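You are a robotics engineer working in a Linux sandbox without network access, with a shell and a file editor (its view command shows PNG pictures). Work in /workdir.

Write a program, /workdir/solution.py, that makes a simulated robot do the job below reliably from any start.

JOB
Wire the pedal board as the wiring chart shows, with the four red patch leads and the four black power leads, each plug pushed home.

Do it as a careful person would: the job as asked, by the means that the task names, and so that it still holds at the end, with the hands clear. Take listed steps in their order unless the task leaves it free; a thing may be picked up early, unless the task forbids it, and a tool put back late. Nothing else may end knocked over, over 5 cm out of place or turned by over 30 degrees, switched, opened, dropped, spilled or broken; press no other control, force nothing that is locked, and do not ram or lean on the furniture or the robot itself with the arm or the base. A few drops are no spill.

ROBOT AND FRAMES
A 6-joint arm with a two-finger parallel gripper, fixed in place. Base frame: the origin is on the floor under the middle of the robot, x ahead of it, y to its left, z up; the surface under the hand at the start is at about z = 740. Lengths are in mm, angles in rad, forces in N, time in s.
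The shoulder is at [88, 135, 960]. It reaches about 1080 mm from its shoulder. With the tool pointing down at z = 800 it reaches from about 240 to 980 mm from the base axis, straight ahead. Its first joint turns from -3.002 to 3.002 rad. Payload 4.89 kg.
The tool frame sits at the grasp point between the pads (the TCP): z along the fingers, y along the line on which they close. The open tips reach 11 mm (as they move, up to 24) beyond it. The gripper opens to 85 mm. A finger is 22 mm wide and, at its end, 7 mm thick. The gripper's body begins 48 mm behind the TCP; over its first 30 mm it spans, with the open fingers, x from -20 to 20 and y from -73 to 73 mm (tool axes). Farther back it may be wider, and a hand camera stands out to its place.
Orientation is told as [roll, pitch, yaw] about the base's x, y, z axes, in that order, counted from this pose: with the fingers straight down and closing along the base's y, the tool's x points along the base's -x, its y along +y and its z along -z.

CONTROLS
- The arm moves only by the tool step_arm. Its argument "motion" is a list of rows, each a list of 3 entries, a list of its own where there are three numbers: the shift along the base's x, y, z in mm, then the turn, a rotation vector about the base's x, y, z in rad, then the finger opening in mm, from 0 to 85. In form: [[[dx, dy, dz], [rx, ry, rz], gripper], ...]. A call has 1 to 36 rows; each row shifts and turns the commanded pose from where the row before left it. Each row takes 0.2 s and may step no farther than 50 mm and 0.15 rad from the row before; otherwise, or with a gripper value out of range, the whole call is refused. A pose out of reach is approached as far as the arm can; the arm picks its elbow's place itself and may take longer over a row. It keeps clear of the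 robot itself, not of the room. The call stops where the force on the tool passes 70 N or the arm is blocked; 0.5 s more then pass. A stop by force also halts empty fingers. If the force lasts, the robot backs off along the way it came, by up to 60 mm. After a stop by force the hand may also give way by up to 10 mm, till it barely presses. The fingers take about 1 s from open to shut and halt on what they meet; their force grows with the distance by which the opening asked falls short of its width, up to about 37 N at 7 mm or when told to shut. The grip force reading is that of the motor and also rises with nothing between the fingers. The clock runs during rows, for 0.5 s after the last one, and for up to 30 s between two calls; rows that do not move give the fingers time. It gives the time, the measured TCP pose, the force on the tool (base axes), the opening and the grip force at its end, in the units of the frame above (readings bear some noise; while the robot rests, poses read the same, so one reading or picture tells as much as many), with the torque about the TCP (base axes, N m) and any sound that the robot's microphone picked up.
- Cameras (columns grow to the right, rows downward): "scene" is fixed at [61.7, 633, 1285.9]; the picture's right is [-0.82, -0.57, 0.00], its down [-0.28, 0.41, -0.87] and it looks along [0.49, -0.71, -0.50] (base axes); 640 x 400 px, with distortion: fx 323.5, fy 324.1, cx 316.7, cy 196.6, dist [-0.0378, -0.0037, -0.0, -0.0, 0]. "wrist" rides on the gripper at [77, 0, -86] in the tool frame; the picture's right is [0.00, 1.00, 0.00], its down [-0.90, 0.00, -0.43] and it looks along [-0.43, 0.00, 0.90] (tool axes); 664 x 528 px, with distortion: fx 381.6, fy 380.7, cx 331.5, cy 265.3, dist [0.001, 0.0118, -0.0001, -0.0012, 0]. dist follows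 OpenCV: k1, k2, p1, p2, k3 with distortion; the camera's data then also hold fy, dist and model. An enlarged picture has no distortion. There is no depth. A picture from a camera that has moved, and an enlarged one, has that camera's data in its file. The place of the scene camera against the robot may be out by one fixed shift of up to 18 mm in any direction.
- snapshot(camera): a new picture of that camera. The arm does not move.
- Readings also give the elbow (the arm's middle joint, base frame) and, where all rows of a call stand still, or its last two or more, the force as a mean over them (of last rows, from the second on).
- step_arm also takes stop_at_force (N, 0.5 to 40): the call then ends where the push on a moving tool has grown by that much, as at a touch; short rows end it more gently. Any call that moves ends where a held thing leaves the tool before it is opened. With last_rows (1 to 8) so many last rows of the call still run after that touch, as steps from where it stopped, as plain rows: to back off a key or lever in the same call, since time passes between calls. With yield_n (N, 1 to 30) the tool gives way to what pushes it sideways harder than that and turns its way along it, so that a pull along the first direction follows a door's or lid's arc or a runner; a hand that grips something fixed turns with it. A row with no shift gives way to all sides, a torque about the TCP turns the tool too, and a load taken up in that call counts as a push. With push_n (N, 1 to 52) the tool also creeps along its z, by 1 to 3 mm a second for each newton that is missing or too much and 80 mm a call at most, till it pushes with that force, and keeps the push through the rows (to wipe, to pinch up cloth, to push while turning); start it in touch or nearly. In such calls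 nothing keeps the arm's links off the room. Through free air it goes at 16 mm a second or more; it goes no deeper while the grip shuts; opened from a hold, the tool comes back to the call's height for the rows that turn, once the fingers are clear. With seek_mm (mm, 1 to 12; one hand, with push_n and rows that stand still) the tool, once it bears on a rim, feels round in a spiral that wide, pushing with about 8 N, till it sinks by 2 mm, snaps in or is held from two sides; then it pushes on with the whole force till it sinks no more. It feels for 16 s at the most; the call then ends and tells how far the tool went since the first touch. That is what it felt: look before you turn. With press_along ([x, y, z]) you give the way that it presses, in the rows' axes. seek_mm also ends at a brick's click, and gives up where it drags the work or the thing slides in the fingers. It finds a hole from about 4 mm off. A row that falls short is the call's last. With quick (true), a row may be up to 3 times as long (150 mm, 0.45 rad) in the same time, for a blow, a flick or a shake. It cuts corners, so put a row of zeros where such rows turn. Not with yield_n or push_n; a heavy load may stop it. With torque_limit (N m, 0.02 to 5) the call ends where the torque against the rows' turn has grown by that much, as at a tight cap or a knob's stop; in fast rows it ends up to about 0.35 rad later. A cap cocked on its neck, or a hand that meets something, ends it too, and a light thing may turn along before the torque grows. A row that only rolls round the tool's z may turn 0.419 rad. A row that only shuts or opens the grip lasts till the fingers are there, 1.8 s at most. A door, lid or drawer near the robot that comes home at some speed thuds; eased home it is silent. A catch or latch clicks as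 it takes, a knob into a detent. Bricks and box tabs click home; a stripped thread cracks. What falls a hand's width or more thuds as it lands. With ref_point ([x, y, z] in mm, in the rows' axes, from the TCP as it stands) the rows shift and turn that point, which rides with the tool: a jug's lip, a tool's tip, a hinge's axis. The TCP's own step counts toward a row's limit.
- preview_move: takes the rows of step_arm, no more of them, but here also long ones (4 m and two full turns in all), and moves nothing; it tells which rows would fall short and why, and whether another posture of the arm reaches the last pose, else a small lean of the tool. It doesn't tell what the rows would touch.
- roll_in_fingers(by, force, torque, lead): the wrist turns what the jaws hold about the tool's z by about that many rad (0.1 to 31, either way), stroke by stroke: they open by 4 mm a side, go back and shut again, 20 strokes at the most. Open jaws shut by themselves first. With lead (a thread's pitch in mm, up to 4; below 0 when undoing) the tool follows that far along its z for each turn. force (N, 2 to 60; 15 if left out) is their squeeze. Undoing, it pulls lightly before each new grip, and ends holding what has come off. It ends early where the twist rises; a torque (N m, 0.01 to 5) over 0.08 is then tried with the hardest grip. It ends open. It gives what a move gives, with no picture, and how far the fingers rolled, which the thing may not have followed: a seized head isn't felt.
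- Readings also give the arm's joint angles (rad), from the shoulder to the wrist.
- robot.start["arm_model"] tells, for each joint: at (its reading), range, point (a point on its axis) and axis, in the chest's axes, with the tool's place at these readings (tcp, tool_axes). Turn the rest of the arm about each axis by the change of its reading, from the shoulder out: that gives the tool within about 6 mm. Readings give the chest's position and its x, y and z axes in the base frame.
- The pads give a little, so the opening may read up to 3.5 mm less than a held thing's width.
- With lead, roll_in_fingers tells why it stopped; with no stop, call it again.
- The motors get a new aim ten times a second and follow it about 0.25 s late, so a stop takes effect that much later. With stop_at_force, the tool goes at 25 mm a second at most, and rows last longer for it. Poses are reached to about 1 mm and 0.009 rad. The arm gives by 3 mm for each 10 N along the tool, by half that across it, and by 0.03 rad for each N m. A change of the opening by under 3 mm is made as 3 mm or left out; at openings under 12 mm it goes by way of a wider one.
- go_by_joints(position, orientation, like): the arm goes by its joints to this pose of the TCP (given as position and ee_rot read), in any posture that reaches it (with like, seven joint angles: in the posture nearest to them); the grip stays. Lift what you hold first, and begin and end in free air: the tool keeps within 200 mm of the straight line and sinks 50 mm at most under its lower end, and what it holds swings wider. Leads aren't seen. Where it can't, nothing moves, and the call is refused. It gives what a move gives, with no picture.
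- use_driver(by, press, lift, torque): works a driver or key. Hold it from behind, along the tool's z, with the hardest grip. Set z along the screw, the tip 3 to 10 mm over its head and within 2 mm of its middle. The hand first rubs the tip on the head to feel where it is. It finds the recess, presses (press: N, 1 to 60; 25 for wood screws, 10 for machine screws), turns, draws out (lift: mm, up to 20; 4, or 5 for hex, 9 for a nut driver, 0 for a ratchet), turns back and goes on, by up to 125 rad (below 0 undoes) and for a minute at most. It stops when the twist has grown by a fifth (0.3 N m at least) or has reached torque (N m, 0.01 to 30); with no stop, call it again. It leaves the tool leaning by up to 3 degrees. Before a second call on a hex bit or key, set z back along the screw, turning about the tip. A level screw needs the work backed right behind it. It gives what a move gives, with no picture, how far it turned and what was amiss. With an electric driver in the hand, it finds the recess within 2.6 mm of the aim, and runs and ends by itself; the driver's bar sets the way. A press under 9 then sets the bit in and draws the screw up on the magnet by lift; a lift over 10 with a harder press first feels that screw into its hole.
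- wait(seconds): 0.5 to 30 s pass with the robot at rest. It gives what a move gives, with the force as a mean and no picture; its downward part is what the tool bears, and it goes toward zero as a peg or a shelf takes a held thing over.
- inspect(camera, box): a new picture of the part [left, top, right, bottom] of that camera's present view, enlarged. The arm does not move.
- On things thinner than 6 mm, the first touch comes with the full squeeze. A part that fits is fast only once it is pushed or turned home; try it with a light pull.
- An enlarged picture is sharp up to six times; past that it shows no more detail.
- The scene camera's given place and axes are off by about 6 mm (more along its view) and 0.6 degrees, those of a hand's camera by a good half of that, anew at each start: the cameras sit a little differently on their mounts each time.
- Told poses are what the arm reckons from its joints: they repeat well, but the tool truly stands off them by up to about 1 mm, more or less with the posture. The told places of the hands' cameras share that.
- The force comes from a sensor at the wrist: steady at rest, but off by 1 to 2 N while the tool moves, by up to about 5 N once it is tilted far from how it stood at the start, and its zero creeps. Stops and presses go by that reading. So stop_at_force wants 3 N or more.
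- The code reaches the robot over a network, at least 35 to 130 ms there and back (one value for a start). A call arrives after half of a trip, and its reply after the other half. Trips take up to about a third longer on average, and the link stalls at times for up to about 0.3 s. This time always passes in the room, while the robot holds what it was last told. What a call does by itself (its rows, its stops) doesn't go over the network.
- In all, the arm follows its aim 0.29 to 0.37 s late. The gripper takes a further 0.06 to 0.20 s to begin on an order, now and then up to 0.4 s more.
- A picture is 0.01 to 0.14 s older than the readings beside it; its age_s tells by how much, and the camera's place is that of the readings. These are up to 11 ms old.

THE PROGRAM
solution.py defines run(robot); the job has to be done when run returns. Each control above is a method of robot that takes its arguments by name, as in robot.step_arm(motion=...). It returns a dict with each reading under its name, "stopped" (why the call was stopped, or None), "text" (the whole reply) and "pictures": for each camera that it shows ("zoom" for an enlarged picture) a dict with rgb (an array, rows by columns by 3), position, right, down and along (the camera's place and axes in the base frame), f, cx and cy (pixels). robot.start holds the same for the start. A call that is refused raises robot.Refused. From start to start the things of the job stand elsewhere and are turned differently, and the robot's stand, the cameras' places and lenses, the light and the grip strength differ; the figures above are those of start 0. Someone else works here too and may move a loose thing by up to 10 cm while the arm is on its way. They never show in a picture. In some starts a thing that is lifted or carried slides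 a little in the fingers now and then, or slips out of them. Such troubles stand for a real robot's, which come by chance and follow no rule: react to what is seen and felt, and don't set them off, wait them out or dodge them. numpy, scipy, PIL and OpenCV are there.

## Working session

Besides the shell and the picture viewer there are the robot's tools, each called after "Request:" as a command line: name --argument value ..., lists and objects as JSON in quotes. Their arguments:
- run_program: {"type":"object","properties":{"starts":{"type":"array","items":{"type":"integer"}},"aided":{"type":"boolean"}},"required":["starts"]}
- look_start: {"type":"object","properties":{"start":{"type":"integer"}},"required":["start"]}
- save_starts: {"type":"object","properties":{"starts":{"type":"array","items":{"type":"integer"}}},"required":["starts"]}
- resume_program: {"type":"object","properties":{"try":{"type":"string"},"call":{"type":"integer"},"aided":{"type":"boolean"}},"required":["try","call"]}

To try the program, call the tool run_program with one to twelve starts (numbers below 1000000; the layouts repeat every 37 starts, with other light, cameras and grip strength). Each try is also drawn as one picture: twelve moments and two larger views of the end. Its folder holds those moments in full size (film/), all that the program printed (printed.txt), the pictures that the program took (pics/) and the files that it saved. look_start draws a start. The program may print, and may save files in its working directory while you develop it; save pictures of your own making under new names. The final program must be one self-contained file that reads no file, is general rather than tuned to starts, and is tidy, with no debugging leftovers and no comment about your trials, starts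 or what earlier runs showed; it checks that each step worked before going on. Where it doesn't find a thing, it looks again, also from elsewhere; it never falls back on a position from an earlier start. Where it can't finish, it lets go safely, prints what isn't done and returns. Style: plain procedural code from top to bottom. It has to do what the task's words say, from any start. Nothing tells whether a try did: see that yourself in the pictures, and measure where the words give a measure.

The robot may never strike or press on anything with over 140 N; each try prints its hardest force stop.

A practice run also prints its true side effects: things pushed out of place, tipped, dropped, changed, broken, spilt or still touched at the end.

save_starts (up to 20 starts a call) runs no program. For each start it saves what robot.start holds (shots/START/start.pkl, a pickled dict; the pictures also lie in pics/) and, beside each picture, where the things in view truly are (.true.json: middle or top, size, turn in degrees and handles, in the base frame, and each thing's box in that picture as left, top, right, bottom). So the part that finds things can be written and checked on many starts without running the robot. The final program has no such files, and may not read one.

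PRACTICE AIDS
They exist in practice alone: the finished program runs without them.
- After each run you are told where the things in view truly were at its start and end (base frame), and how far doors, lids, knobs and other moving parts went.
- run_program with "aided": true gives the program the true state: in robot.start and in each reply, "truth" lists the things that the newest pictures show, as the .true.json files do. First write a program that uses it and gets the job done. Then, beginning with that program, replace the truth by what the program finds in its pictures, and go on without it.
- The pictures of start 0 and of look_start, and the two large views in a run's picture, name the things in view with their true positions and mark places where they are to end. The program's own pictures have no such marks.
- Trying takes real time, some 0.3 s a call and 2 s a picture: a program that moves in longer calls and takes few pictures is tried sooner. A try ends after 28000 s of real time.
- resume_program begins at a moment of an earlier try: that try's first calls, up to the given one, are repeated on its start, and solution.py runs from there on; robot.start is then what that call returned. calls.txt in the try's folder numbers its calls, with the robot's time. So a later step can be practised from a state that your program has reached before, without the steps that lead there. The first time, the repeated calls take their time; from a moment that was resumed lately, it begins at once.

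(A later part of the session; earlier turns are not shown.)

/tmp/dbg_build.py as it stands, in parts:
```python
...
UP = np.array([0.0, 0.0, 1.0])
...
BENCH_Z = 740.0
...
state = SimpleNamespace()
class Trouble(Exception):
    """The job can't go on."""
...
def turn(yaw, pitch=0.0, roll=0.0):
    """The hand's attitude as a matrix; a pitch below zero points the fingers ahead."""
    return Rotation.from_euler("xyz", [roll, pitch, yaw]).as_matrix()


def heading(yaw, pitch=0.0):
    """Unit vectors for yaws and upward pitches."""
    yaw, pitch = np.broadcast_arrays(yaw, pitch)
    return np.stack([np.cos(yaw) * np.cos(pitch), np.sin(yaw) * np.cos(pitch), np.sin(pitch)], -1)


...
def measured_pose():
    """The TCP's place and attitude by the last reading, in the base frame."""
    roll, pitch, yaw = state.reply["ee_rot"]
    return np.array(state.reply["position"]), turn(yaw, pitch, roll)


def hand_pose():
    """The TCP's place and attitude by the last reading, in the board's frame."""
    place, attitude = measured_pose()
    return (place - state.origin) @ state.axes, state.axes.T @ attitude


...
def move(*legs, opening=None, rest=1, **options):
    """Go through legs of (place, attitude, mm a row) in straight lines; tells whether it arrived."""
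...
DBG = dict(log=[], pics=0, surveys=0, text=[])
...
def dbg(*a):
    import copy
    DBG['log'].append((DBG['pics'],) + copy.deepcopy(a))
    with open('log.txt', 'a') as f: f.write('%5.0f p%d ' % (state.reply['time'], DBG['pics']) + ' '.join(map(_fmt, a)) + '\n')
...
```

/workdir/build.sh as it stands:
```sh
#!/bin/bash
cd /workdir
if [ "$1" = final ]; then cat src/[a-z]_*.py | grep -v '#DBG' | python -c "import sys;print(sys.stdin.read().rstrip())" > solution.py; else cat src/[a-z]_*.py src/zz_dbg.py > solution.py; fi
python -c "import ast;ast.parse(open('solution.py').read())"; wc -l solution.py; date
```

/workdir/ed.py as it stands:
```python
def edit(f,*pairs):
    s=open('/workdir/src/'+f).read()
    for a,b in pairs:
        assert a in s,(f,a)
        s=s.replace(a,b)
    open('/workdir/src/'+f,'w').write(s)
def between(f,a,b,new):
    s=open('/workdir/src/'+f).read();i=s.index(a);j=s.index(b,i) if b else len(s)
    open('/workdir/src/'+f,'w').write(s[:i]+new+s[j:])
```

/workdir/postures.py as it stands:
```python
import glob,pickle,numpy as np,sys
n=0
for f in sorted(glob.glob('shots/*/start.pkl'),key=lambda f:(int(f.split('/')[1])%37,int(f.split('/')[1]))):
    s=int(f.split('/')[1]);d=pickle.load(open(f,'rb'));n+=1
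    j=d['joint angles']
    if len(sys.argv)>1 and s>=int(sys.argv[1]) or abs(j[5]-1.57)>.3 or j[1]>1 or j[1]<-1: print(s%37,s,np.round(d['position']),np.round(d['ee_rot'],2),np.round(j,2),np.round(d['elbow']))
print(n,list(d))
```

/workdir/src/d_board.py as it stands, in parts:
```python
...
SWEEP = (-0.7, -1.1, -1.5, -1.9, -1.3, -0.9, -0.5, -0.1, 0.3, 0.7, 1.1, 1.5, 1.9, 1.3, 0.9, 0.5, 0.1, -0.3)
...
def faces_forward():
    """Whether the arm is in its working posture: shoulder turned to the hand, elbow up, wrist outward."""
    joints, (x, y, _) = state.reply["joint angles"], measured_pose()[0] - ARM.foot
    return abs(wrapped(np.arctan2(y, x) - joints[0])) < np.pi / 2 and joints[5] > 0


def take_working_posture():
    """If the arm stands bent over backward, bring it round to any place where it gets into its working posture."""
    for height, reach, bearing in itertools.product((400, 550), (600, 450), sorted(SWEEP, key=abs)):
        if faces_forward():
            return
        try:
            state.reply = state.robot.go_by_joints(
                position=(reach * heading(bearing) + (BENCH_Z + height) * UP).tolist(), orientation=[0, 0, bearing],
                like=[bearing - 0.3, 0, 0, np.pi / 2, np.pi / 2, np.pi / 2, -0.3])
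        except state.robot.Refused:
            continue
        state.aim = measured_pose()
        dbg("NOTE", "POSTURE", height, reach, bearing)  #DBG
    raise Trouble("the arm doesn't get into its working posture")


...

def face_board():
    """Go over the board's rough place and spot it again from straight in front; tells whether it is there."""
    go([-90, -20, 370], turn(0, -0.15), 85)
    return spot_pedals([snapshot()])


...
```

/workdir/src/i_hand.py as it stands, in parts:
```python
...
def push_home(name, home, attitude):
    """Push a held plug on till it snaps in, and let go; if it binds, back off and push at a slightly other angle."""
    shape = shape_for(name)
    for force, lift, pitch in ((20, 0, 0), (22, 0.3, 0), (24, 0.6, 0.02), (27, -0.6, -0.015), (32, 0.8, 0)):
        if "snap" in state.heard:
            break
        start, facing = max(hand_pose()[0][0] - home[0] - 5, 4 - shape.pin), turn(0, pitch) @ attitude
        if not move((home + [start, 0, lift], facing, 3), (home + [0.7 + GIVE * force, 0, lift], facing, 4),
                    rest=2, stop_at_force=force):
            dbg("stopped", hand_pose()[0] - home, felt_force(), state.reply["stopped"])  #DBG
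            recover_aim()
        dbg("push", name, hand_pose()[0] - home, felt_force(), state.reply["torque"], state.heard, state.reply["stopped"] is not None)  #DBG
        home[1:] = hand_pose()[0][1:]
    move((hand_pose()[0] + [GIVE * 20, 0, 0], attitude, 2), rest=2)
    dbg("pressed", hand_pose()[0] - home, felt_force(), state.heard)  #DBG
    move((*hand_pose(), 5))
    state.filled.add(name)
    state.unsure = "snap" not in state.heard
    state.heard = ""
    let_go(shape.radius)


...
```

Request:
run_program --starts '[354]' --aided true

```text
start 354: the program ran to its end; ended at 2 s after 2 calls; force stops 0; side effects: none; picture: runs/040_start354/film.png
truly, at the start (base frame, mm): red patch lead middle [-25.0, -773.0, 743.0]; red patch plug middle [24.0, -865.0, 747.0], turned -141.0 degrees; red patch plug middle [56.0, -838.0, 747.0], turned -141.0 degrees; black power lead middle [62.0, -747.0, 742.0]; black power plug middle [121.0, -826.0, 746.0], turned -131.0 degrees; black power plug middle [149.0, -794.0, 746.0], turned -131.0 degrees; black power lead middle [114.0, -684.0, 742.0]; black power plug middle [168.0, -768.0, 746.0], turned -135.0 degrees; black power plug middle [198.0, -738.0, 746.0], turned -135.0 degrees; red patch lead middle [137.0, -620.0, 743.0]; red patch plug middle [204.0, -699.0, 747.0], turned -128.0 degrees; red patch plug middle [230.0, -666.0, 747.0], turned -128.0 degrees; black power lead middle [218.0, -529.0, 742.0]; black power plug middle [267.0, -615.0, 746.0], turned -139.0 degrees; black power plug middle [298.0, -587.0, 746.0], turned -139.0 degrees; red patch lead middle [280.0, -497.0, 743.0]
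truly, at the end (base frame, mm): red patch lead middle [-25.0, -773.0, 743.0]; red patch plug middle [24.0, -865.0, 747.0], turned -141.0 degrees; red patch plug middle [56.0, -838.0, 747.0], turned -141.0 degrees; black power lead middle [62.0, -747.0, 742.0]; black power plug middle [121.0, -826.0, 746.0], turned -131.0 degrees; black power plug middle [149.0, -794.0, 746.0], turned -131.0 degrees; black power lead middle [114.0, -684.0, 742.0]; black power plug middle [168.0, -768.0, 746.0], turned -135.0 degrees; black power plug middle [198.0, -738.0, 746.0], turned -135.0 degrees; red patch lead middle [137.0, -620.0, 743.0]; red patch plug middle [204.0, -699.0, 747.0], turned -128.0 degrees; red patch plug middle [230.0, -666.0, 747.0], turned -128.0 degrees; black power lead middle [218.0, -529.0, 742.0]; black power plug middle [267.0, -615.0, 746.0], turned -139.0 degrees; black power plug middle [298.0, -587.0, 746.0], turned -139.0 degrees; red patch lead middle [280.0, -497.0, 743.0]
[-252.5, -733.4, 1114.1] [0.002, 0.0, 0.0] [-2.142, 0.812, 0.0, 0.489, 1.3, 1.571, -2.142] True
{'at': [-2.14204, 0.81245, 0.0, 0.48939, 1.30027, 1.57132, -2.14152], 'range': [[-2.96706, 2.96706], [-1.65806, 1.95477], [0.0, 0.0], [0.03491, 2.86234], [-1.15192, 4.76475], [-2.96706, 2.96706], [-3.05433, 3.05433]], 'point': [[60.0, 0.0, 0.0], [176.1, -74.6, 0.0], [176.1, -74.6, 0.0], [-100.9, -263.3, 292.3], [-305.2, -581.3, 396.5], [-198.4, -649.9, 396.5], [-252.4, -733.9, 296.3]], 'axis': [[0.0, 0.0, 1.0], [0.8413, -0.5406, 0.0], [0.0, 0.0, 0.0], [0.8413, -0.5406, 0.0], [-0.8413, 0.5406, 0.0], [0.5406, 0.8413, 0.0015], [0.0004, 0.0016, -1.0]], 'slides': [False, False, False, False, False, False, False], 'tcp': [-252.3, -733.7, 154.3], 'tool_axes': [[-1.0, 0.0005, -0.0004], [0.0005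, 1.0, 0.0016], [0.0004, 0.0016, -1.0]]}
time: 0.9
position: [-252.3, -733.5, 1114.1]
ee_rot: [0.002, 0.0, 0.0]
ft_force: [0.1, 0.3, 0.0]
torque: [-0.04, 0.01, 0.0]
width: 85.1
grip_force: 0.0
joint angles: [-2.142, 0.812, 0.0, 0.489, 1.3, 1.571, -2.142]
elbow: [-101.0, -263.0, 1251.9]
out of reach, approached as far as the arm can: row 1 (row 1: the arm would meet the robot's body; short by 5.0 mm and 0.122 rad)
joints allow a turn about the tool's z of: [5.061, -0.873]
chest position: [-0.3, -0.1, 960.1]
chest axes: [[1.0, 0.0, 0.0], [0.0, 1.0, 0.0], [0.0, 0.0, 1.0]]
time: 1.8
position: [-252.3, -733.5, 1114.1]
ee_rot: [0.002, 0.0, 0.0]
ft_force: [-0.1, 0.0, 0.0]
torque: [0.0, -0.02, 0.0]
width: 85.1
grip_force: 0.1
joint angles: [-2.142, 0.812, 0.0, 0.489, 1.3, 1.571, -2.142]
elbow: [-101.0, -263.0, 1251.9]
out of reach, approached as far as the arm can: row 1 (row 1: the arm would meet the robot's body; short by 5.0 mm and 0.122 rad)
joints allow a turn about the tool's z of: [5.061, -0.873]
chest position: [-0.3, -0.1, 960.1]
chest axes: [[1.0, 0.0, 0.0], [0.0, 1.0, 0.0], [0.0, 0.0, 1.0]]
```

```bash
cd /workdir && python - <<'EOF'
from ed import *
s=open('src/d_board.py').read()
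a=s.index('def take_working_posture'); b=s.index('def face_board')
s=s[:a]+'''def unfold_to(bearing, reach, height):
    """Go by the joints to a place over the bench, as near to the working posture as can be, if there is a way."""
    try:
        state.reply = state.robot.go_by_joints(
            position=(reach * heading(bearing) + (BENCH_Z + height) * UP).tolist(), orientation=[0, 0, bearing],
            like=[bearing - 0.3, 0, 0, np.pi / 2, np.pi / 2, np.pi / 2, -0.3])
    except state.robot.Refused:
        return
    state.aim = measured_pose()
    dbg("NOTE", "POSTURE %d %d %.1f" % (height, reach, bearing))  #DBG


def take_working_posture():
    """If the arm stands bent over backward, bring it round to any place where it gets into its working posture."""
    for height, reach, bearing in itertools.product((400, 550), (600, 450), sorted(SWEEP, key=abs)):
        if faces_forward():
            return
        unfold_to(bearing, reach, height)
    raise Trouble("the arm doesn't get into its working posture")


def swing_to(bearing, reach, height):
    """Swing the hand round the robot's base, to look down and outward; the frame has to be under that base."""
    x, y, z = hand_pose()[0]
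    start = np.arctan2(y, x), np.hypot(x, y), z, state.reply["ee_rot"][2]
    arc = np.linspace(start, (bearing, reach, height, bearing), int(abs(bearing - start[0]) / 0.7) + 2)[1:]
    if not move(*[(radius * heading(angle) + z * UP, turn(yaw, -0.15), 45) for angle, radius, z, yaw in arc],
                opening=85, rest=2):
        unfold_to(bearing, reach, height)


'''+s[b:]
open('src/d_board.py','w').write(s)
EOF
grep POSTURE runs/039_start95/log.txt runs/039_start132/log.txt; head -20 runs/039_start95/calls.txt; ./build.sh; python postures.py 0 | awk '{print}' | head -70
```

```text
runs/039_start95/log.txt:    5 p0 NOTE POSTURE 400 600 0.90
runs/039_start132/log.txt:    4 p0 NOTE POSTURE 400 600 0.10
1 5.2 s go_by_joints
2 11.4 s step_arm
3 11.5 s snapshot
4 14.0 s step_arm
5 14.1 s snapshot
6 16.0 s step_arm
7 16.1 s snapshot
8 18.4 s step_arm
9 18.4 s snapshot
10 20.9 s step_arm
11 20.9 s snapshot
12 22.8 s step_arm
13 22.9 s snapshot
14 25.2 s step_arm
15 25.2 s snapshot
16 27.3 s step_arm
17 27.4 s snapshot
18 29.5 s step_arm
19 29.5 s snapshot
20 31.8 s step_arm
1407 solution.py
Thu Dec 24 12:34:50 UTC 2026
0 0 [ 614.   24. 1070.] [ 0. -0.  0.] [-0.2   0.12  0.    1.63  1.75  1.57 -0.2 ] [ 113.   -4. 1382.]
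0 370 [ 380. -500. 1097.] [0. 0. 0.] [-1.23  0.21  0.    1.46  1.66  1.57 -1.23] [  96.  -81. 1376.]
1 1 [ 559. -142. 1063.] [0. 0. 0.] [-0.54  0.04  0.    1.74  1.77  1.57 -0.54] [  78.   -3. 1385.]
1 371 [ 507. -240. 1038.] [-0.  0.  0.] [-0.76  0.03  0.    1.81  1.84  1.57 -0.76] [  73.   -3. 1385.]
2 2 [ 584. -136. 1097.] [ 0. -0.  0.] [-0.5   0.08  0.    1.6   1.69  1.57 -0.5 ] [  94.  -11. 1384.]
2 372 [ 204. -492. 1054.] [0. 0. 0.] [-1.55  0.03  0.    1.77  1.8   1.57 -1.55] [  67.  -13. 1385.]
3 3 [ 560. -182. 1023.] [-0.  0.  0.] [-0.6   0.1   0.    1.78  1.88  1.57 -0.6 ] [  97.  -17. 1383.]
3 373 [ 225. -518. 1055.] [0. 0. 0.] [-1.51  0.1   0.    1.69  1.79  1.57 -1.51] [  70.  -43. 1383.]
4 4 [ 432. -445. 1069.] [-0.    0.    0.01] [-1.11  0.18  0.    1.56  1.74  1.57 -1.11] [ 101.  -66. 1378.]
4 374 [ 158. -475. 1094.] [0. 0. 0.] [-1.65 -0.05  0.    1.75  1.69  1.57 -1.65] [  69.   22. 1384.]
5 5 [ 272. -533. 1096.] [0. 0. 0.] [-1.43  0.16  0.    1.52  1.68  1.57 -1.43] [  77.  -66. 1380.]
5 375 [ 246. -434. 1062.] [-0.  0.  0.] [-1.45 -0.07  0.    1.85  1.78  1.57 -1.45] [  63.   31. 1384.]
6 6 [ 142. -575. 1083.] [0. 0. 0.] [-1.66  0.18  0.    1.52  1.71  1.57 -1.66] [  60.  -77. 1378.]
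6 376 [  91. -595. 1035.] [0. 0. 0.] [-1.75  0.24  0.    1.58  1.82  1.57 -1.75] [  49. -100. 1373.]
7 7 [ 555.  -15. 1034.] [ 0.  0. -0.] [-0.3   0.    0.    1.85  1.85  1.57 -0.3 ] [  63.    6. 1385.]
7 377 [ 254. -453. 1070.] [0. 0. 0.] [-1.44 -0.02  0.    1.78  1.76  1.57 -1.44] [  66.   12. 1385.]
8 8 [ 426. -181. 1018.] [0. 0. 0.] [-0.79 -0.21  0.    2.08  1.87  1.57 -0.79] [   2.   69. 1376.]
8 378 [ 183. -464. 1054.] [0. 0. 0.] [-1.6  -0.05  0.    1.85  1.8   1.57 -1.59] [  68.   21. 1384.]
9 9 [ 585.   19. 1045.] [-0. -0.  0.] [-0.22  0.07  0.    1.76  1.82  1.57 -0.22] [8.900e+01 1.000e+00 1.384e+03]
9 379 [ 186. -491. 1061.] [0. 0. 0.] [-1.59  0.01  0.    1.77  1.78  1.57 -1.59] [  67.   -6. 1385.]
10 10 [ 508. -251. 1031.] [0. 0. 0.] [-0.78  0.05  0.    1.81  1.86  1.57 -0.78] [  79.   -9. 1385.]
10 380 [ 560.  -14. 1076.] [0. 0. 0.] [-0.3  -0.01  0.    1.75  1.74  1.57 -0.3 ] [  58.    8. 1385.]
11 11 [  99. -595. 1039.] [0. 0. 0.] [-1.73  0.24  0.    1.57  1.81  1.57 -1.73] [  51.  -99. 1373.]
11 381 [ 457. -183. 1064.] [0. 0. 0.] [-0.74 -0.16  0.    1.92  1.76  1.57 -0.74] [  14.   52. 1379.]
12 12 [ 215. -486. 1103.] [0. 0. 0.] [-1.53  0.    0.    1.67  1.67  1.57 -1.53] [  67.   -2. 1385.]
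12 382 [ 153. -430. 1007.] [0. 0. 0.] [-1.67 -0.12  0.    2.04  1.92  1.57 -1.67] [  72.   49. 1382.]
13 13 [ 220. -391. 1051.] [ 0.  0. -0.] [-1.5  -0.19  0.    1.98  1.79  1.57 -1.5 ] [  62.   82. 1377.]
13 383 [ 557.  -64. 1085.] [0. 0. 0.] [-0.4  -0.01  0.    1.73  1.72  1.57 -0.4 ] [  58.    8. 1385.]
14 14 [ 463. -150. 1111.] [0. 0. 0.] [-0.68 -0.19  0.    1.83  1.63  1.57 -0.68] [   0.   57. 1377.]
14 384 [ 378. -480. 1113.] [ 0. -0.  0.] [-1.22  0.16  0.    1.47  1.63  1.57 -1.22] [  90.  -62. 1379.]
15 15 [ 484.  -27. 1032.] [-0.  0.  0.] [-0.39 -0.18  0.    2.02  1.84  1.57 -0.39] [  -7.   35. 1378.]
15 385 [ 349. -467. 1080.] [0. 0. 0.] [-1.26  0.11  0.    1.62  1.72  1.57 -1.26] [  80.  -41. 1383.]
16 16 [ 151. -469. 1016.] [0. 0. 0.] [-1.66 -0.03  0.    1.93  1.9   1.57 -1.66] [  68.   11. 1385.]
17 17 [ 551. -192. 1081.] [0. 0. 0.] [-0.63  0.05  0.    1.68  1.73  1.57 -0.63] [  82.   -7. 1384.]
18 18 [ 339. -345. 1033.] [-0.  0.  0.] [-1.2  -0.13  0.    1.97  1.85  1.57 -1.2 ] [  47.   53. 1382.]
19 19 [ 618.   24. 1020.] [-0.  0.  0.] [-0.2   0.16  0.    1.72  1.88  1.57 -0.2 ] [ 128.   -7. 1380.]
20 131 [ 382. -201. 1075.] [ 0.  0. -0.] [-0.92 -0.32  0.    2.01  1.69  1.57 -0.92] [ -16.  111. 1363.]
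20 168 [ 342. -359. 1079.] [0. 0. 0.] [-1.2  -0.12  0.    1.85  1.73  1.57 -1.2 ] [  48.   50. 1382.]
20 205 [ 259. -563. 1086.] [ 0.  0. -0.] [-1.46  0.22  0.    1.47  1.69  1.57 -1.45] [  78.  -91. 1375.]
20 242 [ 169. -577. 1110.] [-0.  0.  0.] [-1.61  0.19  0.    1.45  1.64  1.57 -1.61] [  63.  -80. 1377.]
20 279 [ 346. -296. 1083.] [0. 0. 0.] [-1.13 -0.24  0.    1.93  1.7   1.57 -1.13] [  24.   93. 1373.]
21 95 [-137. -363. 1115.] [0. 0. 0.] [ 1.4  -1.54  0.    1.38 -0.17  1.57  1.4 ] [ -18. -418.  971.]
21 132 [-166. -351. 1116.] [-0.  0.  0.] [ 1.33 -1.54  0.    1.36 -0.18  1.57  1.33] [ -50. -410.  972.]
21 169 [ 392. -315. 1043.] [-0. -0.  0.] [-1.06 -0.1   0.    1.92  1.83  1.57 -1.06] [  45.   41. 1383.]
21 206 [-129. -366. 1116.] [0. 0. 0.] [ 1.42 -1.54  0.    1.38 -0.17  1.57  1.42] [  -9. -419.  971.]
21 243 [ 273. -371. 1016.] [0. 0. 0.] [-1.37 -0.16  0.    2.04  1.89  1.57 -1.37] [  53.   66. 1380.]
21 280 [-167. -350. 1115.] [ 0.  0. -0.] [ 1.32 -1.54  0.    1.36 -0.18  1.57  1.32] [ -51. -410.  972.]
21 317 [ 314. -463. 1046.] [0. 0. 0.] [-1.33  0.07  0.    1.74  1.82  1.57 -1.33] [  74.  -28. 1384.]
21 354 [-252. -733. 1114.] [0. 0. 0.] [-2.14  0.81  0.    0.49  1.3   1.57 -2.14] [-101. -263. 1252.]
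21 391 [-130. -765. 1050.] [-0.  0.  0.] [-1.98  0.74  0.    0.79  1.53  1.57 -1.99] [ -48. -264. 1275.]
21 428 [-206. -748. 1115.] [0. 0. 0.] [-2.08  0.8   0.    0.52  1.31  1.57 -2.08] [ -83. -268. 1257.]
22 392 [ 314. -296. 1110.] [0. 0. 0.] [-1.21 -0.3   0.    1.9   1.61  1.57 -1.21] [  22.  120. 1366.]
23 393 [ 500. -173. 1049.] [-0. -0.  0.] [-0.66 -0.07  0.    1.88  1.82  1.57 -0.66] [  42.   23. 1384.]
24 394 [ 562.  -94. 1022.] [0. 0. 0.] [-0.45  0.05  0.    1.84  1.88  1.57 -0.45] [  81.   -2. 1385.]
25 395 [ 428. -376. 1068.] [0. 0. 0.] [-1.05  0.05  0.    1.71  1.76  1.57 -1.05] [  78.  -17. 1384.]
26 137 [ 560.   87. 1092.] [0. 0. 0.] [-0.1   0.    0.    1.7   1.7   1.57 -0.09] [  61.    7. 1385.]
26 174 [ 414. -187. 1030.] [-0.  0.  0.] [-0.83 -0.24  0.    2.07  1.83  1.57 -0.83] [  -3.   79. 1373.]
26 211 [ 140. -534. 1031.] [ 0.  0. -0.] [-1.67  0.11  0.    1.74  1.85  1.57 -1.67] [  62.  -47. 1382.]
26 248 [ 143. -494. 1052.] [0. 0. 0.] [-1.68  0.    0.    1.8   1.8   1.57 -1.67] [  67.   -2. 1385.]
26 285 [ 478. -299. 1054.] [ 0. -0. -0.] [-0.89  0.03  0.    1.77  1.8   1.57 -0.88] [  74.   -6. 1385.]
60 ['stopped', 'text', 'time', 'position', 'ee_rot', 'ft_force', 'torque', 'width', 'grip_force', 'joint angles', 'elbow', 'chest position', 'chest axes', 'pictures', 'arm_model']
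```

View /workdir/runs/039_start95/film.png

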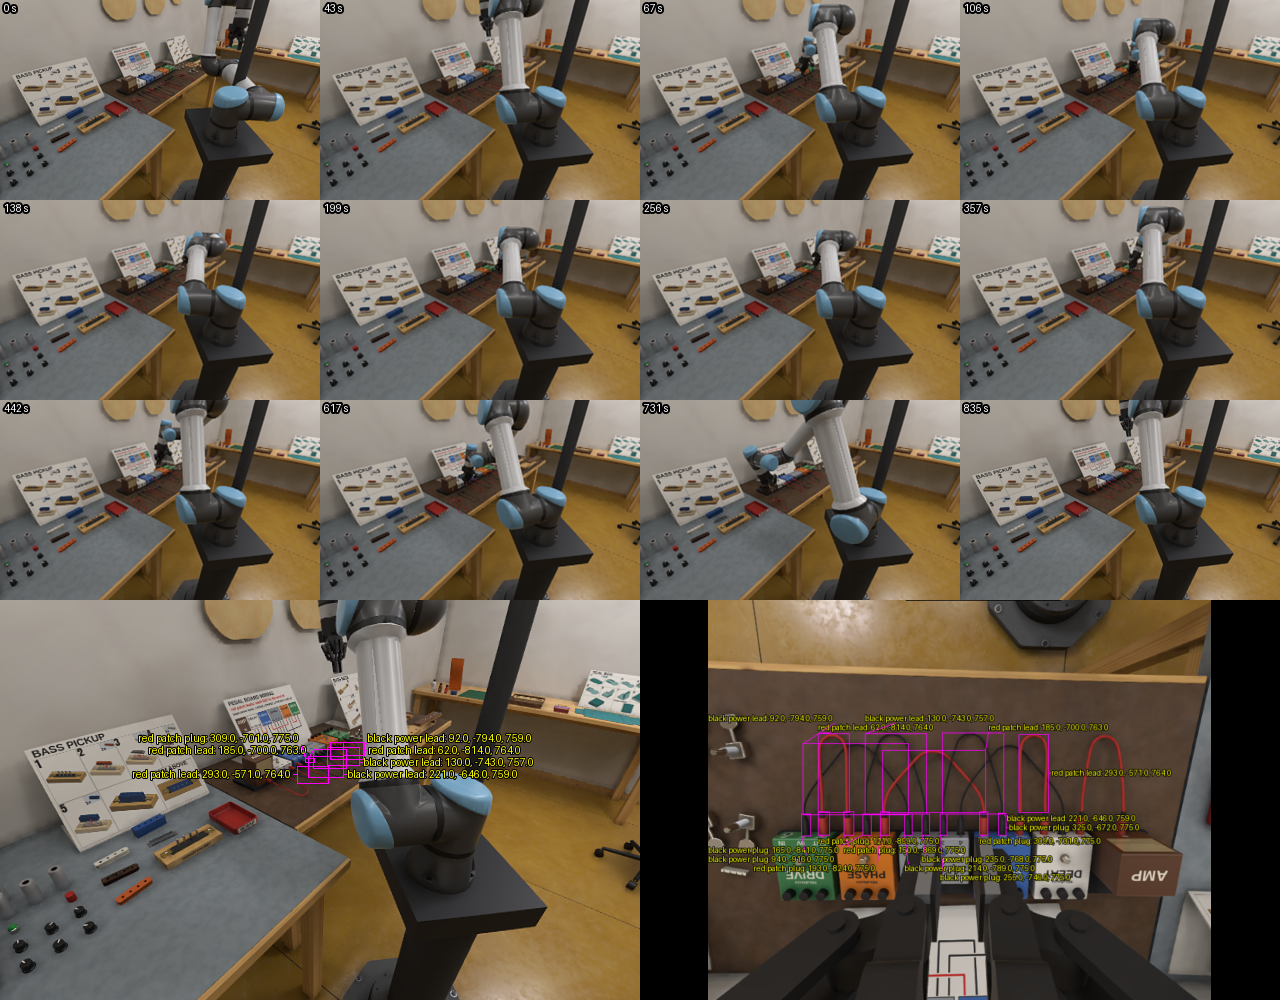

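```bash
cd /workdir && for s in 95 132 24 61; do grep -m1 cal runs/039_start$s/log.txt; done; sed -n 20,70p runs/039_start95/calls.txt | tr '\n' ';'; ls runs/039_start95/pics | head -50 | tr '\n' ' '; cat mont.py
```

```text
   36 p0 cal [ 253.98 -764.96  740.08] [ 0.75 -2.04  2.33  0.    0.    0.  ]
   32 p0 cal [ 254.66 -764.82  739.78] [-3.12 -2.97 -0.7   0.   -0.   -0.  ]
   28 p0 cal [ 678.3  -552.28  740.38] [-2.65  0.43 -5.82  0.   -0.    0.  ]
   25 p0 cal [ 678.89 -552.36  739.51] [-1.52  2.14  3.58 -0.01 -0.   -0.01]
20 31.8 s step_arm;21 31.9 s snapshot;22 33.8 s step_arm;23 33.8 s snapshot;24 35.7 s step_arm;25 35.8 s snapshot;26 42.6 s step_arm;27 42.7 s snapshot;28 42.8 s inspect;29 42.9 s inspect;30 48.3 s step_arm;31 48.3 s inspect;32 50.8 s step_arm;33 50.9 s inspect;34 53.7 s step_arm;35 58.0 s step_arm;36 59.6 s step_arm;37 60.5 s step_arm;38 63.2 s step_arm;39 67.2 s step_arm;40 68.9 s step_arm;41 70.8 s step_arm;42 75.1 s step_arm;43 76.8 s step_arm;44 78.0 s step_arm;45 79.5 s step_arm;46 82.4 s step_arm;47 87.0 s step_arm;48 89.1 s step_arm;49 89.2 s snapshot;50 89.3 s inspect;51 89.4 s inspect;52 94.1 s step_arm;53 94.2 s inspect;54 96.7 s step_arm;55 96.7 s inspect;56 99.4 s step_arm;57 103.9 s step_arm;58 105.7 s step_arm;59 106.6 s step_arm;60 109.3 s step_arm;61 111.0 s step_arm;62 112.6 s step_arm;63 114.9 s step_arm;64 118.5 s step_arm;65 120.3 s step_arm;66 121.6 s step_arm;67 123.1 s step_arm;68 126.0 s step_arm;69 130.6 s step_arm;70 132.9 s step_arm;000_scene.json 000_scene.png 000_wrist.json 000_wrist.png 014_wrist.json 014_wrist.png 016_wrist.json 016_wrist.png 018_wrist.json 018_wrist.png 021_wrist.json 021_wrist.png 023_wrist.json 023_wrist.png 025_wrist.json 025_wrist.png 028_wrist.json 028_wrist.png 030_wrist.json 030_wrist.png 032_wrist.json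 032_wrist.png 035_wrist.json 035_wrist.png 037_wrist.json 037_wrist.png 039_wrist.json 039_wrist.png 042_wrist.json 042_wrist.png 043_zoom.json 043_zoom.png 044_zoom.json 044_zoom.png 047_zoom.json 047_zoom.png 049_zoom.json 049_zoom.png 071_wrist.json 071_wrist.png 072_zoom.json 072_zoom.png 073_zoom.json 073_zoom.png 075_zoom.json 075_zoom.png 078_zoom.json 078_zoom.png 099_wrist.json 099_wrist.png import sys
from PIL import Image, ImageDraw
# usage: mont.py out cols scale rot files...
out,cols,sc,rot=sys.argv[1],int(sys.argv[2]),float(sys.argv[3]),int(sys.argv[4])
fs=sys.argv[5:]
ims=[]
for f in fs:
    im=Image.open(f).convert('RGB')
    if rot: im=im.rotate(180)
    im=im.resize((int(im.width*sc),int(im.height*sc)),Image.LANCZOS)
    ImageDraw.Draw(im).text((3,3),'/'.join(f.split('/')[-3:]).replace('pics/',''),fill=(0,255,255))
    ims.append(im)
w=max(i.width for i in ims);h=max(i.height for i in ims)
M=Image.new('RGB',(w*cols,h*((len(ims)+cols-1)//cols)))
for k,i in enumerate(ims): M.paste(i,(w*(k%cols),h*(k//cols)))
M.save(out)
```

```bash
cd /workdir && python - <<'EOF'
from ed import *
edit('i_hand.py',('''        if "snap" in state.heard:
            break
        start, facing''','''        if "snap" in state.heard or state.reply["width"] < shape.radius:
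            break
        start, facing'''))
EOF
./build.sh
```

```text
1407 solution.py
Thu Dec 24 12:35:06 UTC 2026
```

Request:
run_program --starts '[354,428,391,206,280,137,376,242,392,395]'

```text
start 354: the program ran to its end; ended at 851 s after 436 calls; force stops 0; side effects: none; picture: runs/041_start354/film.png
truly, at the start (base frame, mm): red patch lead middle [-25.0, -773.0, 743.0]; red patch plug middle [24.0, -865.0, 747.0], turned -141.0 degrees; red patch plug middle [56.0, -838.0, 747.0], turned -141.0 degrees; black power lead middle [62.0, -747.0, 742.0]; black power plug middle [121.0, -826.0, 746.0], turned -131.0 degrees; black power plug middle [149.0, -794.0, 746.0], turned -131.0 degrees; black power lead middle [114.0, -684.0, 742.0]; black power plug middle [168.0, -768.0, 746.0], turned -135.0 degrees; black power plug middle [198.0, -738.0, 746.0], turned -135.0 degrees; red patch lead middle [137.0, -620.0, 743.0]; red patch plug middle [204.0, -699.0, 747.0], turned -128.0 degrees; red patch plug middle [230.0, -666.0, 747.0], turned -128.0 degrees; black power lead middle [218.0, -529.0, 742.0]; black power plug middle [267.0, -615.0, 746.0], turned -139.0 degrees; black power plug middle [298.0, -587.0, 746.0], turned -139.0 degrees; red patch lead middle [280.0, -497.0, 743.0]
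truly, at the end (base frame, mm): red patch lead middle [63.0, -815.0, 764.0]; red patch plug middle [121.0, -900.0, 775.0], turned -133.0 degrees; red patch plug middle [150.0, -869.0, 775.0], turned -133.0 degrees; black power lead middle [130.0, -743.0, 757.0]; black power plug middle [165.0, -841.0, 775.0], turned -134.0 degrees; black power plug middle [235.0, -768.0, 775.0], turned -133.0 degrees; black power lead middle [92.0, -794.0, 759.0]; black power plug middle [94.0, -917.0, 775.0], turned -134.0 degrees; black power plug middle [214.0, -790.0, 775.0], turned -133.0 degrees; red patch lead middle [185.0, -701.0, 763.0]; red patch plug middle [193.0, -824.0, 775.0], turned -134.0 degrees; red patch plug middle [309.0, -701.0, 775.0], turned -133.0 degrees; black power lead middle [221.0, -646.0, 759.0]; black power plug middle [255.0, -746.0, 775.0], turned -134.0 degrees; black power plug middle [325.0, -673.0, 775.0], turned -133.0 degrees; red patch lead middle [293.0, -572.0, 764.0]
All eight leads are wired as the chart shows, each plug home.

start 428: the program ran to its end; ended at 874 s after 439 calls; force stops 0; side effects: none; picture: runs/041_start428/film.png
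truly, at the start (base frame, mm): red patch lead middle [-24.0, -773.0, 743.0]; red patch plug middle [24.0, -865.0, 747.0], turned -141.0 degrees; red patch plug middle [56.0, -838.0, 747.0], turned -141.0 degrees; black power lead middle [62.0, -747.0, 742.0]; black power plug middle [121.0, -826.0, 746.0], turned -131.0 degrees; black power plug middle [149.0, -794.0, 746.0], turned -131.0 degrees; black power lead middle [114.0, -684.0, 742.0]; black power plug middle [168.0, -768.0, 746.0], turned -135.0 degrees; black power plug middle [198.0, -738.0, 746.0], turned -135.0 degrees; red patch lead middle [138.0, -620.0, 743.0]; red patch plug middle [204.0, -699.0, 747.0], turned -128.0 degrees; red patch plug middle [230.0, -666.0, 747.0], turned -128.0 degrees; black power lead middle [218.0, -529.0, 742.0]; black power plug middle [267.0, -615.0, 746.0], turned -139.0 degrees; black power plug middle [298.0, -587.0, 746.0], turned -139.0 degrees; red patch lead middle [280.0, -497.0, 743.0]
truly, at the end (base frame, mm): red patch lead middle [63.0, -815.0, 764.0]; red patch plug middle [122.0, -900.0, 775.0], turned -133.0 degrees; red patch plug middle [150.0, -870.0, 775.0], turned -133.0 degrees; black power lead middle [130.0, -744.0, 757.0]; black power plug middle [166.0, -841.0, 775.0], turned -133.0 degrees; black power plug middle [235.0, -768.0, 775.0], turned -133.0 degrees; black power lead middle [92.0, -795.0, 759.0]; black power plug middle [94.0, -917.0, 775.0], turned -134.0 degrees; black power plug middle [214.0, -790.0, 775.0], turned -133.0 degrees; red patch lead middle [185.0, -701.0, 763.0]; red patch plug middle [193.0, -824.0, 775.0], turned -134.0 degrees; red patch plug middle [310.0, -701.0, 775.0], turned -133.0 degrees; black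 power lead middle [221.0, -647.0, 759.0]; black power plug middle [256.0, -746.0, 775.0], turned -133.0 degrees; black power plug middle [325.0, -673.0, 775.0], turned -133.0 degrees; red patch lead middle [293.0, -572.0, 764.0]
All eight leads are wired as the chart shows, each plug home.

start 391: the program ran to its end; ended at 813 s after 430 calls; force stops 0; side effects: none; picture: runs/041_start391/film.png
truly, at the start (base frame, mm): red patch lead middle [-25.0, -773.0, 743.0]; red patch plug middle [24.0, -865.0, 747.0], turned -141.0 degrees; red patch plug middle [56.0, -838.0, 747.0], turned -141.0 degrees; black power lead middle [62.0, -747.0, 742.0]; black power plug middle [121.0, -826.0, 746.0], turned -131.0 degrees; black power plug middle [149.0, -794.0, 746.0], turned -131.0 degrees; black power lead middle [114.0, -684.0, 742.0]; black power plug middle [168.0, -768.0, 746.0], turned -135.0 degrees; black power plug middle [198.0, -738.0, 746.0], turned -135.0 degrees; red patch lead middle [137.0, -620.0, 743.0]; red patch plug middle [204.0, -699.0, 747.0], turned -128.0 degrees; red patch plug middle [230.0, -666.0, 747.0], turned -128.0 degrees; black power lead middle [218.0, -529.0, 742.0]; black power plug middle [267.0, -615.0, 746.0], turned -139.0 degrees; black power plug middle [298.0, -587.0, 746.0], turned -139.0 degrees; red patch lead middle [280.0, -497.0, 743.0]
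truly, at the end (base frame, mm): red patch lead middle [63.0, -814.0, 764.0]; red patch plug middle [121.0, -900.0, 775.0], turned -133.0 degrees; red patch plug middle [150.0, -869.0, 775.0], turned -133.0 degrees; black power lead middle [130.0, -743.0, 757.0]; black power plug middle [165.0, -841.0, 775.0], turned -134.0 degrees; black power plug middle [235.0, -768.0, 775.0], turned -133.0 degrees; black power lead middle [92.0, -794.0, 759.0]; black power plug middle [94.0, -916.0, 775.0], turned -134.0 degrees; black power plug middle [214.0, -789.0, 775.0], turned -133.0 degrees; red patch lead middle [185.0, -700.0, 763.0]; red patch plug middle [193.0, -824.0, 775.0], turned -134.0 degrees; red patch plug middle [309.0, -701.0, 775.0], turned -133.0 degrees; black power lead middle [221.0, -645.0, 759.0]; black power plug middle [255.0, -746.0, 775.0], turned -134.0 degrees; black power plug middle [325.0, -672.0, 775.0], turned -133.0 degrees; red patch lead middle [293.0, -571.0, 764.0]
All eight leads are wired as the chart shows, each plug home.

start 206: the program ran to its end; ended at 850 s after 441 calls; force stops 0; side effects: none; picture: runs/041_start206/film.png
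truly, at the start (base frame, mm): red patch lead middle [-25.0, -773.0, 743.0]; red patch plug middle [24.0, -865.0, 747.0], turned -141.0 degrees; red patch plug middle [56.0, -838.0, 747.0], turned -141.0 degrees; black power lead middle [62.0, -747.0, 742.0]; black power plug middle [121.0, -826.0, 746.0], turned -131.0 degrees; black power plug middle [149.0, -794.0, 746.0], turned -131.0 degrees; black power lead middle [114.0, -684.0, 742.0]; black power plug middle [168.0, -768.0, 746.0], turned -135.0 degrees; black power plug middle [198.0, -738.0, 746.0], turned -135.0 degrees; red patch lead middle [137.0, -620.0, 743.0]; red patch plug middle [204.0, -699.0, 747.0], turned -128.0 degrees; red patch plug middle [230.0, -666.0, 747.0], turned -128.0 degrees; black power lead middle [218.0, -529.0, 742.0]; black power plug middle [267.0, -615.0, 746.0], turned -139.0 degrees; black power plug middle [298.0, -587.0, 746.0], turned -139.0 degrees; red patch lead middle [280.0, -497.0, 743.0]
truly, at the end (base frame, mm): red patch lead middle [62.0, -814.0, 764.0]; red patch plug middle [121.0, -899.0, 775.0], turned -133.0 degrees; red patch plug middle [150.0, -869.0, 775.0], turned -133.0 degrees; black power lead middle [129.0, -743.0, 757.0]; black power plug middle [165.0, -841.0, 775.0], turned -134.0 degrees; black power plug middle [234.0, -767.0, 775.0], turned -133.0 degrees; black power lead middle [92.0, -794.0, 760.0]; black power plug middle [94.0, -916.0, 775.0], turned -134.0 degrees; black power plug middle [214.0, -789.0, 775.0], turned -133.0 degrees; red patch lead middle [185.0, -700.0, 763.0]; red patch plug middle [193.0, -824.0, 775.0], turned -134.0 degrees; red patch plug middle [309.0, -701.0, 775.0], turned -133.0 degrees; black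 power lead middle [221.0, -646.0, 759.0]; black power plug middle [255.0, -745.0, 775.0], turned -134.0 degrees; black power plug middle [325.0, -672.0, 775.0], turned -133.0 degrees; red patch lead middle [293.0, -571.0, 764.0]
All eight leads are wired as the chart shows, each plug home.

start 280: the program ran to its end; ended at 834 s after 438 calls; force stops 0; side effects: none; picture: runs/041_start280/film.png
truly, at the start (base frame, mm): red patch lead middle [-25.0, -773.0, 743.0]; red patch plug middle [24.0, -865.0, 747.0], turned -141.0 degrees; red patch plug middle [56.0, -838.0, 747.0], turned -141.0 degrees; black power lead middle [62.0, -747.0, 742.0]; black power plug middle [121.0, -826.0, 746.0], turned -131.0 degrees; black power plug middle [149.0, -794.0, 746.0], turned -131.0 degrees; black power lead middle [114.0, -684.0, 742.0]; black power plug middle [168.0, -768.0, 746.0], turned -135.0 degrees; black power plug middle [198.0, -738.0, 746.0], turned -135.0 degrees; red patch lead middle [137.0, -620.0, 743.0]; red patch plug middle [204.0, -699.0, 747.0], turned -128.0 degrees; red patch plug middle [230.0, -666.0, 747.0], turned -128.0 degrees; black power lead middle [218.0, -529.0, 742.0]; black power plug middle [267.0, -615.0, 746.0], turned -139.0 degrees; black power plug middle [298.0, -587.0, 746.0], turned -139.0 degrees; red patch lead middle [280.0, -497.0, 743.0]
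truly, at the end (base frame, mm): red patch lead middle [63.0, -814.0, 764.0]; red patch plug middle [121.0, -900.0, 775.0], turned -133.0 degrees; red patch plug middle [150.0, -869.0, 775.0], turned -133.0 degrees; black power lead middle [130.0, -743.0, 757.0]; black power plug middle [165.0, -841.0, 775.0], turned -134.0 degrees; black power plug middle [235.0, -768.0, 775.0], turned -133.0 degrees; black power lead middle [92.0, -794.0, 759.0]; black power plug middle [94.0, -916.0, 775.0], turned -134.0 degrees; black power plug middle [214.0, -790.0, 775.0], turned -133.0 degrees; red patch lead middle [185.0, -700.0, 763.0]; red patch plug middle [193.0, -824.0, 775.0], turned -134.0 degrees; red patch plug middle [309.0, -701.0, 775.0], turned -133.0 degrees; black power lead middle [221.0, -646.0, 759.0]; black power plug middle [255.0, -746.0, 775.0], turned -134.0 degrees; black power plug middle [325.0, -673.0, 775.0], turned -133.0 degrees; red patch lead middle [293.0, -571.0, 764.0]
All eight leads are wired as the chart shows, each plug home.

start 137: the program ran to its end; ended at 845 s after 418 calls; force stops 0; side effects: none; picture: runs/041_start137/film.png
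truly, at the start (base frame, mm): red patch lead middle [231.0, -587.0, 743.0]; red patch plug middle [324.0, -633.0, 747.0], turned -103.0 degrees; red patch plug middle [334.0, -592.0, 747.0], turned -103.0 degrees; black power lead middle [329.0, -369.0, 743.0]; black power plug middle [333.0, -471.0, 746.0], turned -171.0 degrees; black power plug middle [359.0, -457.0, 746.0], turned -172.0 degrees; black power lead middle [402.0, -408.0, 742.0]; black power plug middle [455.0, -492.0, 746.0], turned -139.0 degrees; black power plug middle [484.0, -463.0, 746.0], turned -134.0 degrees; red patch lead middle [445.0, -344.0, 743.0]; red patch plug middle [499.0, -432.0, 747.0], turned -137.0 degrees; red patch plug middle [529.0, -404.0, 747.0], turned -137.0 degrees; black power lead middle [515.0, -275.0, 742.0]; black power plug middle [558.0, -364.0, 746.0], turned -142.0 degrees; black power plug middle [591.0, -339.0, 746.0], turned -142.0 degrees; red patch lead middle [553.0, -231.0, 743.0]
truly, at the end (base frame, mm): red patch lead middle [387.0, -511.0, 765.0]; red patch plug middle [444.0, -598.0, 775.0], turned -134.0 degrees; red patch plug middle [473.0, -567.0, 775.0], turned -134.0 degrees; black power lead middle [458.0, -436.0, 760.0]; black power plug middle [489.0, -539.0, 775.0], turned -134.0 degrees; black power plug middle [558.0, -466.0, 775.0], turned -134.0 degrees; black power lead middle [416.0, -491.0, 758.0]; black power plug middle [417.0, -614.0, 775.0], turned -135.0 degrees; black power plug middle [538.0, -488.0, 775.0], turned -133.0 degrees; red patch lead middle [509.0, -399.0, 762.0]; red patch plug middle [516.0, -522.0, 775.0], turned -134.0 degrees; red patch plug middle [633.0, -400.0, 775.0], turned -133.0 degrees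; black power lead middle [599.0, -301.0, 758.0]; black power plug middle [600.0, -423.0, 775.0], turned -134.0 degrees; black power plug middle [721.0, -296.0, 775.0], turned -133.0 degrees; red patch lead middle [618.0, -269.0, 764.0]
All eight leads are wired as the chart shows, each plug home.

start 376: the program ran to its end; ended at 813 s after 421 calls; force stops 0; side effects: none; picture: runs/041_start376/film.png
truly, at the start (base frame, mm): red patch lead middle [503.0, -703.0, 745.0]; red patch plug middle [580.0, -774.0, 747.0], turned -121.0 degrees; red patch plug middle [600.0, -738.0, 747.0], turned -121.0 degrees; black power lead middle [468.0, -660.0, 742.0]; black power plug middle [566.0, -676.0, 746.0], turned -94.0 degrees; black power plug middle [564.0, -638.0, 746.0], turned -88.0 degrees; black power lead middle [510.0, -593.0, 742.0]; black power plug middle [609.0, -591.0, 746.0], turned -76.0 degrees; black power plug middle [600.0, -550.0, 746.0], turned -76.0 degrees; red patch lead middle [490.0, -465.0, 743.0]; red patch plug middle [588.0, -498.0, 747.0], turned -97.0 degrees; red patch plug middle [593.0, -456.0, 747.0], turned -97.0 degrees; black power lead middle [508.0, -380.0, 742.0]; black power plug middle [606.0, -398.0, 746.0], turned -88.0 degrees; black power plug middle [604.0, -356.0, 746.0], turned -88.0 degrees; red patch lead middle [500.0, -302.0, 743.0]
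truly, at the end (base frame, mm): red patch lead middle [562.0, -655.0, 764.0]; red patch plug middle [662.0, -679.0, 775.0], turned -92.0 degrees; red patch plug middle [663.0, -637.0, 775.0], turned -92.0 degrees; black power lead middle [567.0, -568.0, 761.0]; black power plug middle [656.0, -606.0, 775.0], turned -92.0 degrees; black power plug middle [659.0, -505.0, 775.0], turned -91.0 degrees; black power lead middle [573.0, -608.0, 759.0]; black power plug middle [653.0, -710.0, 775.0], turned -92.0 degrees; black power plug middle [658.0, -535.0, 775.0], turned -92.0 degrees; red patch lead middle [577.0, -487.0, 763.0]; red patch plug middle [665.0, -575.0, 775.0], turned -92.0 degrees; red patch plug middle [670.0, -406.0, 775.0], turned -91.0 degrees; black power lead middle [568.0, -420.0, 757.0]; black power plug middle [660.0, -475.0, 775.0], turned -92.0 degrees; black power plug middle [663.0, -374.0, 775.0], turned -92.0 degrees; red patch lead middle [571.0, -320.0, 764.0]
All eight leads are wired as the chart shows, each plug home.

start 242: the program ran to its end; ended at 910 s after 474 calls; force stops 0; side effects: none; picture: runs/041_start242/film.png
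truly, at the start (base frame, mm): red patch lead middle [211.0, -558.0, 743.0]; red patch plug middle [304.0, -605.0, 747.0], turned -105.0 degrees; red patch plug middle [315.0, -565.0, 747.0], turned -106.0 degrees; black power lead middle [329.0, -460.0, 742.0]; black power plug middle [394.0, -535.0, 746.0], turned -127.0 degrees; black power plug middle [419.0, -501.0, 746.0], turned -127.0 degrees; black power lead middle [373.0, -386.0, 742.0]; black power plug middle [430.0, -467.0, 746.0], turned -132.0 degrees; black power plug middle [459.0, -436.0, 746.0], turned -132.0 degrees; red patch lead middle [461.0, -331.0, 743.0]; red patch plug middle [509.0, -423.0, 747.0], turned -141.0 degrees; red patch plug middle [541.0, -397.0, 747.0], turned -141.0 degrees; black power lead middle [479.0, -261.0, 742.0]; black power plug middle [539.0, -340.0, 746.0], turned -130.0 degrees; black power plug middle [567.0, -308.0, 746.0], turned -130.0 degrees; red patch lead middle [556.0, -193.0, 743.0]
truly, at the end (base frame, mm): red patch lead middle [391.0, -518.0, 764.0]; red patch plug middle [448.0, -604.0, 775.0], turned -134.0 degrees; red patch plug middle [477.0, -574.0, 775.0], turned -134.0 degrees; black power lead middle [452.0, -458.0, 760.0]; black power plug middle [493.0, -545.0, 775.0], turned -134.0 degrees; black power plug middle [563.0, -473.0, 775.0], turned -133.0 degrees; black power lead middle [429.0, -492.0, 759.0]; black power plug middle [421.0, -620.0, 775.0], turned -135.0 degrees; black power plug middle [542.0, -494.0, 775.0], turned -134.0 degrees; red patch lead middle [515.0, -404.0, 764.0]; red patch plug middle [521.0, -529.0, 775.0], turned -135.0 degrees; red patch plug middle [638.0, -407.0, 775.0], turned -133.0 degrees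; black power lead middle [552.0, -349.0, 758.0]; black power plug middle [584.0, -451.0, 775.0], turned -134.0 degrees; black power plug middle [654.0, -378.0, 775.0], turned -134.0 degrees; red patch lead middle [623.0, -277.0, 764.0]
All eight leads are wired as the chart shows, each plug home.

start 392: the program ran to its end; ended at 842 s after 435 calls; force stops 0; side effects: none; picture: runs/041_start392/film.png
truly, at the start (base frame, mm): red patch lead middle [550.0, -614.0, 743.0]; red patch plug middle [649.0, -644.0, 747.0], turned -95.0 degrees; red patch plug middle [653.0, -602.0, 747.0], turned -95.0 degrees; black power lead middle [551.0, -536.0, 742.0]; black power plug middle [649.0, -548.0, 746.0], turned -85.0 degrees; black power plug middle [646.0, -506.0, 746.0], turned -85.0 degrees; black power lead middle [525.0, -464.0, 742.0]; black power plug middle [624.0, -464.0, 746.0], turned -78.0 degrees; black power plug middle [616.0, -423.0, 746.0], turned -78.0 degrees; red patch lead middle [539.0, -352.0, 743.0]; red patch plug middle [638.0, -383.0, 747.0], turned -96.0 degrees; red patch plug middle [642.0, -341.0, 747.0], turned -96.0 degrees; black power lead middle [565.0, -289.0, 742.0]; black power plug middle [662.0, -310.0, 746.0], turned -90.0 degrees; black power plug middle [662.0, -268.0, 746.0], turned -90.0 degrees; red patch lead middle [555.0, -222.0, 743.0]
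truly, at the end (base frame, mm): red patch lead middle [614.0, -571.0, 759.0]; red patch plug middle [713.0, -596.0, 775.0], turned -92.0 degrees; red patch plug middle [715.0, -554.0, 775.0], turned -92.0 degrees; black power lead middle [627.0, -504.0, 764.0]; black power plug middle [707.0, -523.0, 775.0], turned -91.0 degrees; black power plug middle [710.0, -422.0, 775.0], turned -91.0 degrees; black power lead middle [622.0, -531.0, 763.0]; black power plug middle [704.0, -626.0, 775.0], turned -93.0 degrees; black power plug middle [709.0, -452.0, 775.0], turned -91.0 degrees; red patch lead middle [628.0, -405.0, 764.0]; red patch plug middle [717.0, -492.0, 775.0], turned -92.0 degrees; red patch plug middle [722.0, -322.0, 775.0], turned -91.0 degrees; black power lead middle [619.0, -338.0, 759.0]; black power plug middle [711.0, -392.0, 775.0], turned -92.0 degrees; black power plug middle [714.0, -291.0, 775.0], turned -91.0 degrees; red patch lead middle [623.0, -237.0, 764.0]
All eight leads are wired as the chart shows, each plug home.

start 395: the program ran to its end; ended at 839 s after 434 calls; force stops 0; side effects: none; picture: runs/041_start395/film.png
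truly, at the start (base frame, mm): red patch lead middle [502.0, -666.0, 743.0]; red patch plug middle [604.0, -648.0, 747.0], turned -68.0 degrees; red patch plug middle [589.0, -609.0, 747.0], turned -68.0 degrees; black power lead middle [581.0, -580.0, 742.0]; black power plug middle [680.0, -566.0, 746.0], turned -67.0 degrees; black power plug middle [664.0, -527.0, 746.0], turned -67.0 degrees; black power lead middle [511.0, -475.0, 742.0]; black power plug middle [610.0, -468.0, 746.0], turned -74.0 degrees; black power plug middle [598.0, -428.0, 746.0], turned -74.0 degrees; red patch lead middle [573.0, -395.0, 743.0]; red patch plug middle [677.0, -393.0, 747.0], turned -77.0 degrees; red patch plug middle [667.0, -352.0, 747.0], turned -77.0 degrees; black power lead middle [520.0, -300.0, 742.0]; black power plug middle [619.0, -307.0, 746.0], turned -82.0 degrees; black power plug middle [613.0, -266.0, 746.0], turned -82.0 degrees; red patch lead middle [565.0, -199.0, 744.0]
truly, at the end (base frame, mm): red patch lead middle [635.0, -576.0, 764.0]; red patch plug middle [736.0, -599.0, 775.0], turned -91.0 degrees; red patch plug middle [736.0, -557.0, 775.0], turned -91.0 degrees; black power lead middle [643.0, -540.0, 758.0]; black power plug middle [727.0, -630.0, 775.0], turned -91.0 degrees; black power plug middle [729.0, -455.0, 775.0], turned -90.0 degrees; black power lead middle [636.0, -474.0, 758.0]; black power plug middle [728.0, -526.0, 775.0], turned -91.0 degrees; black power plug middle [730.0, -425.0, 775.0], turned -91.0 degrees; red patch lead middle [647.0, -409.0, 763.0]; red patch plug middle [737.0, -495.0, 775.0], turned -91.0 degrees; red patch plug middle [739.0, -325.0, 775.0], turned -90.0 degrees; black power lead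 middle [637.0, -345.0, 759.0]; black power plug middle [730.0, -395.0, 775.0], turned -91.0 degrees; black power plug middle [731.0, -294.0, 775.0], turned -91.0 degrees; red patch lead middle [639.0, -241.0, 764.0]
All eight leads are wired as the chart shows, each plug home.
```

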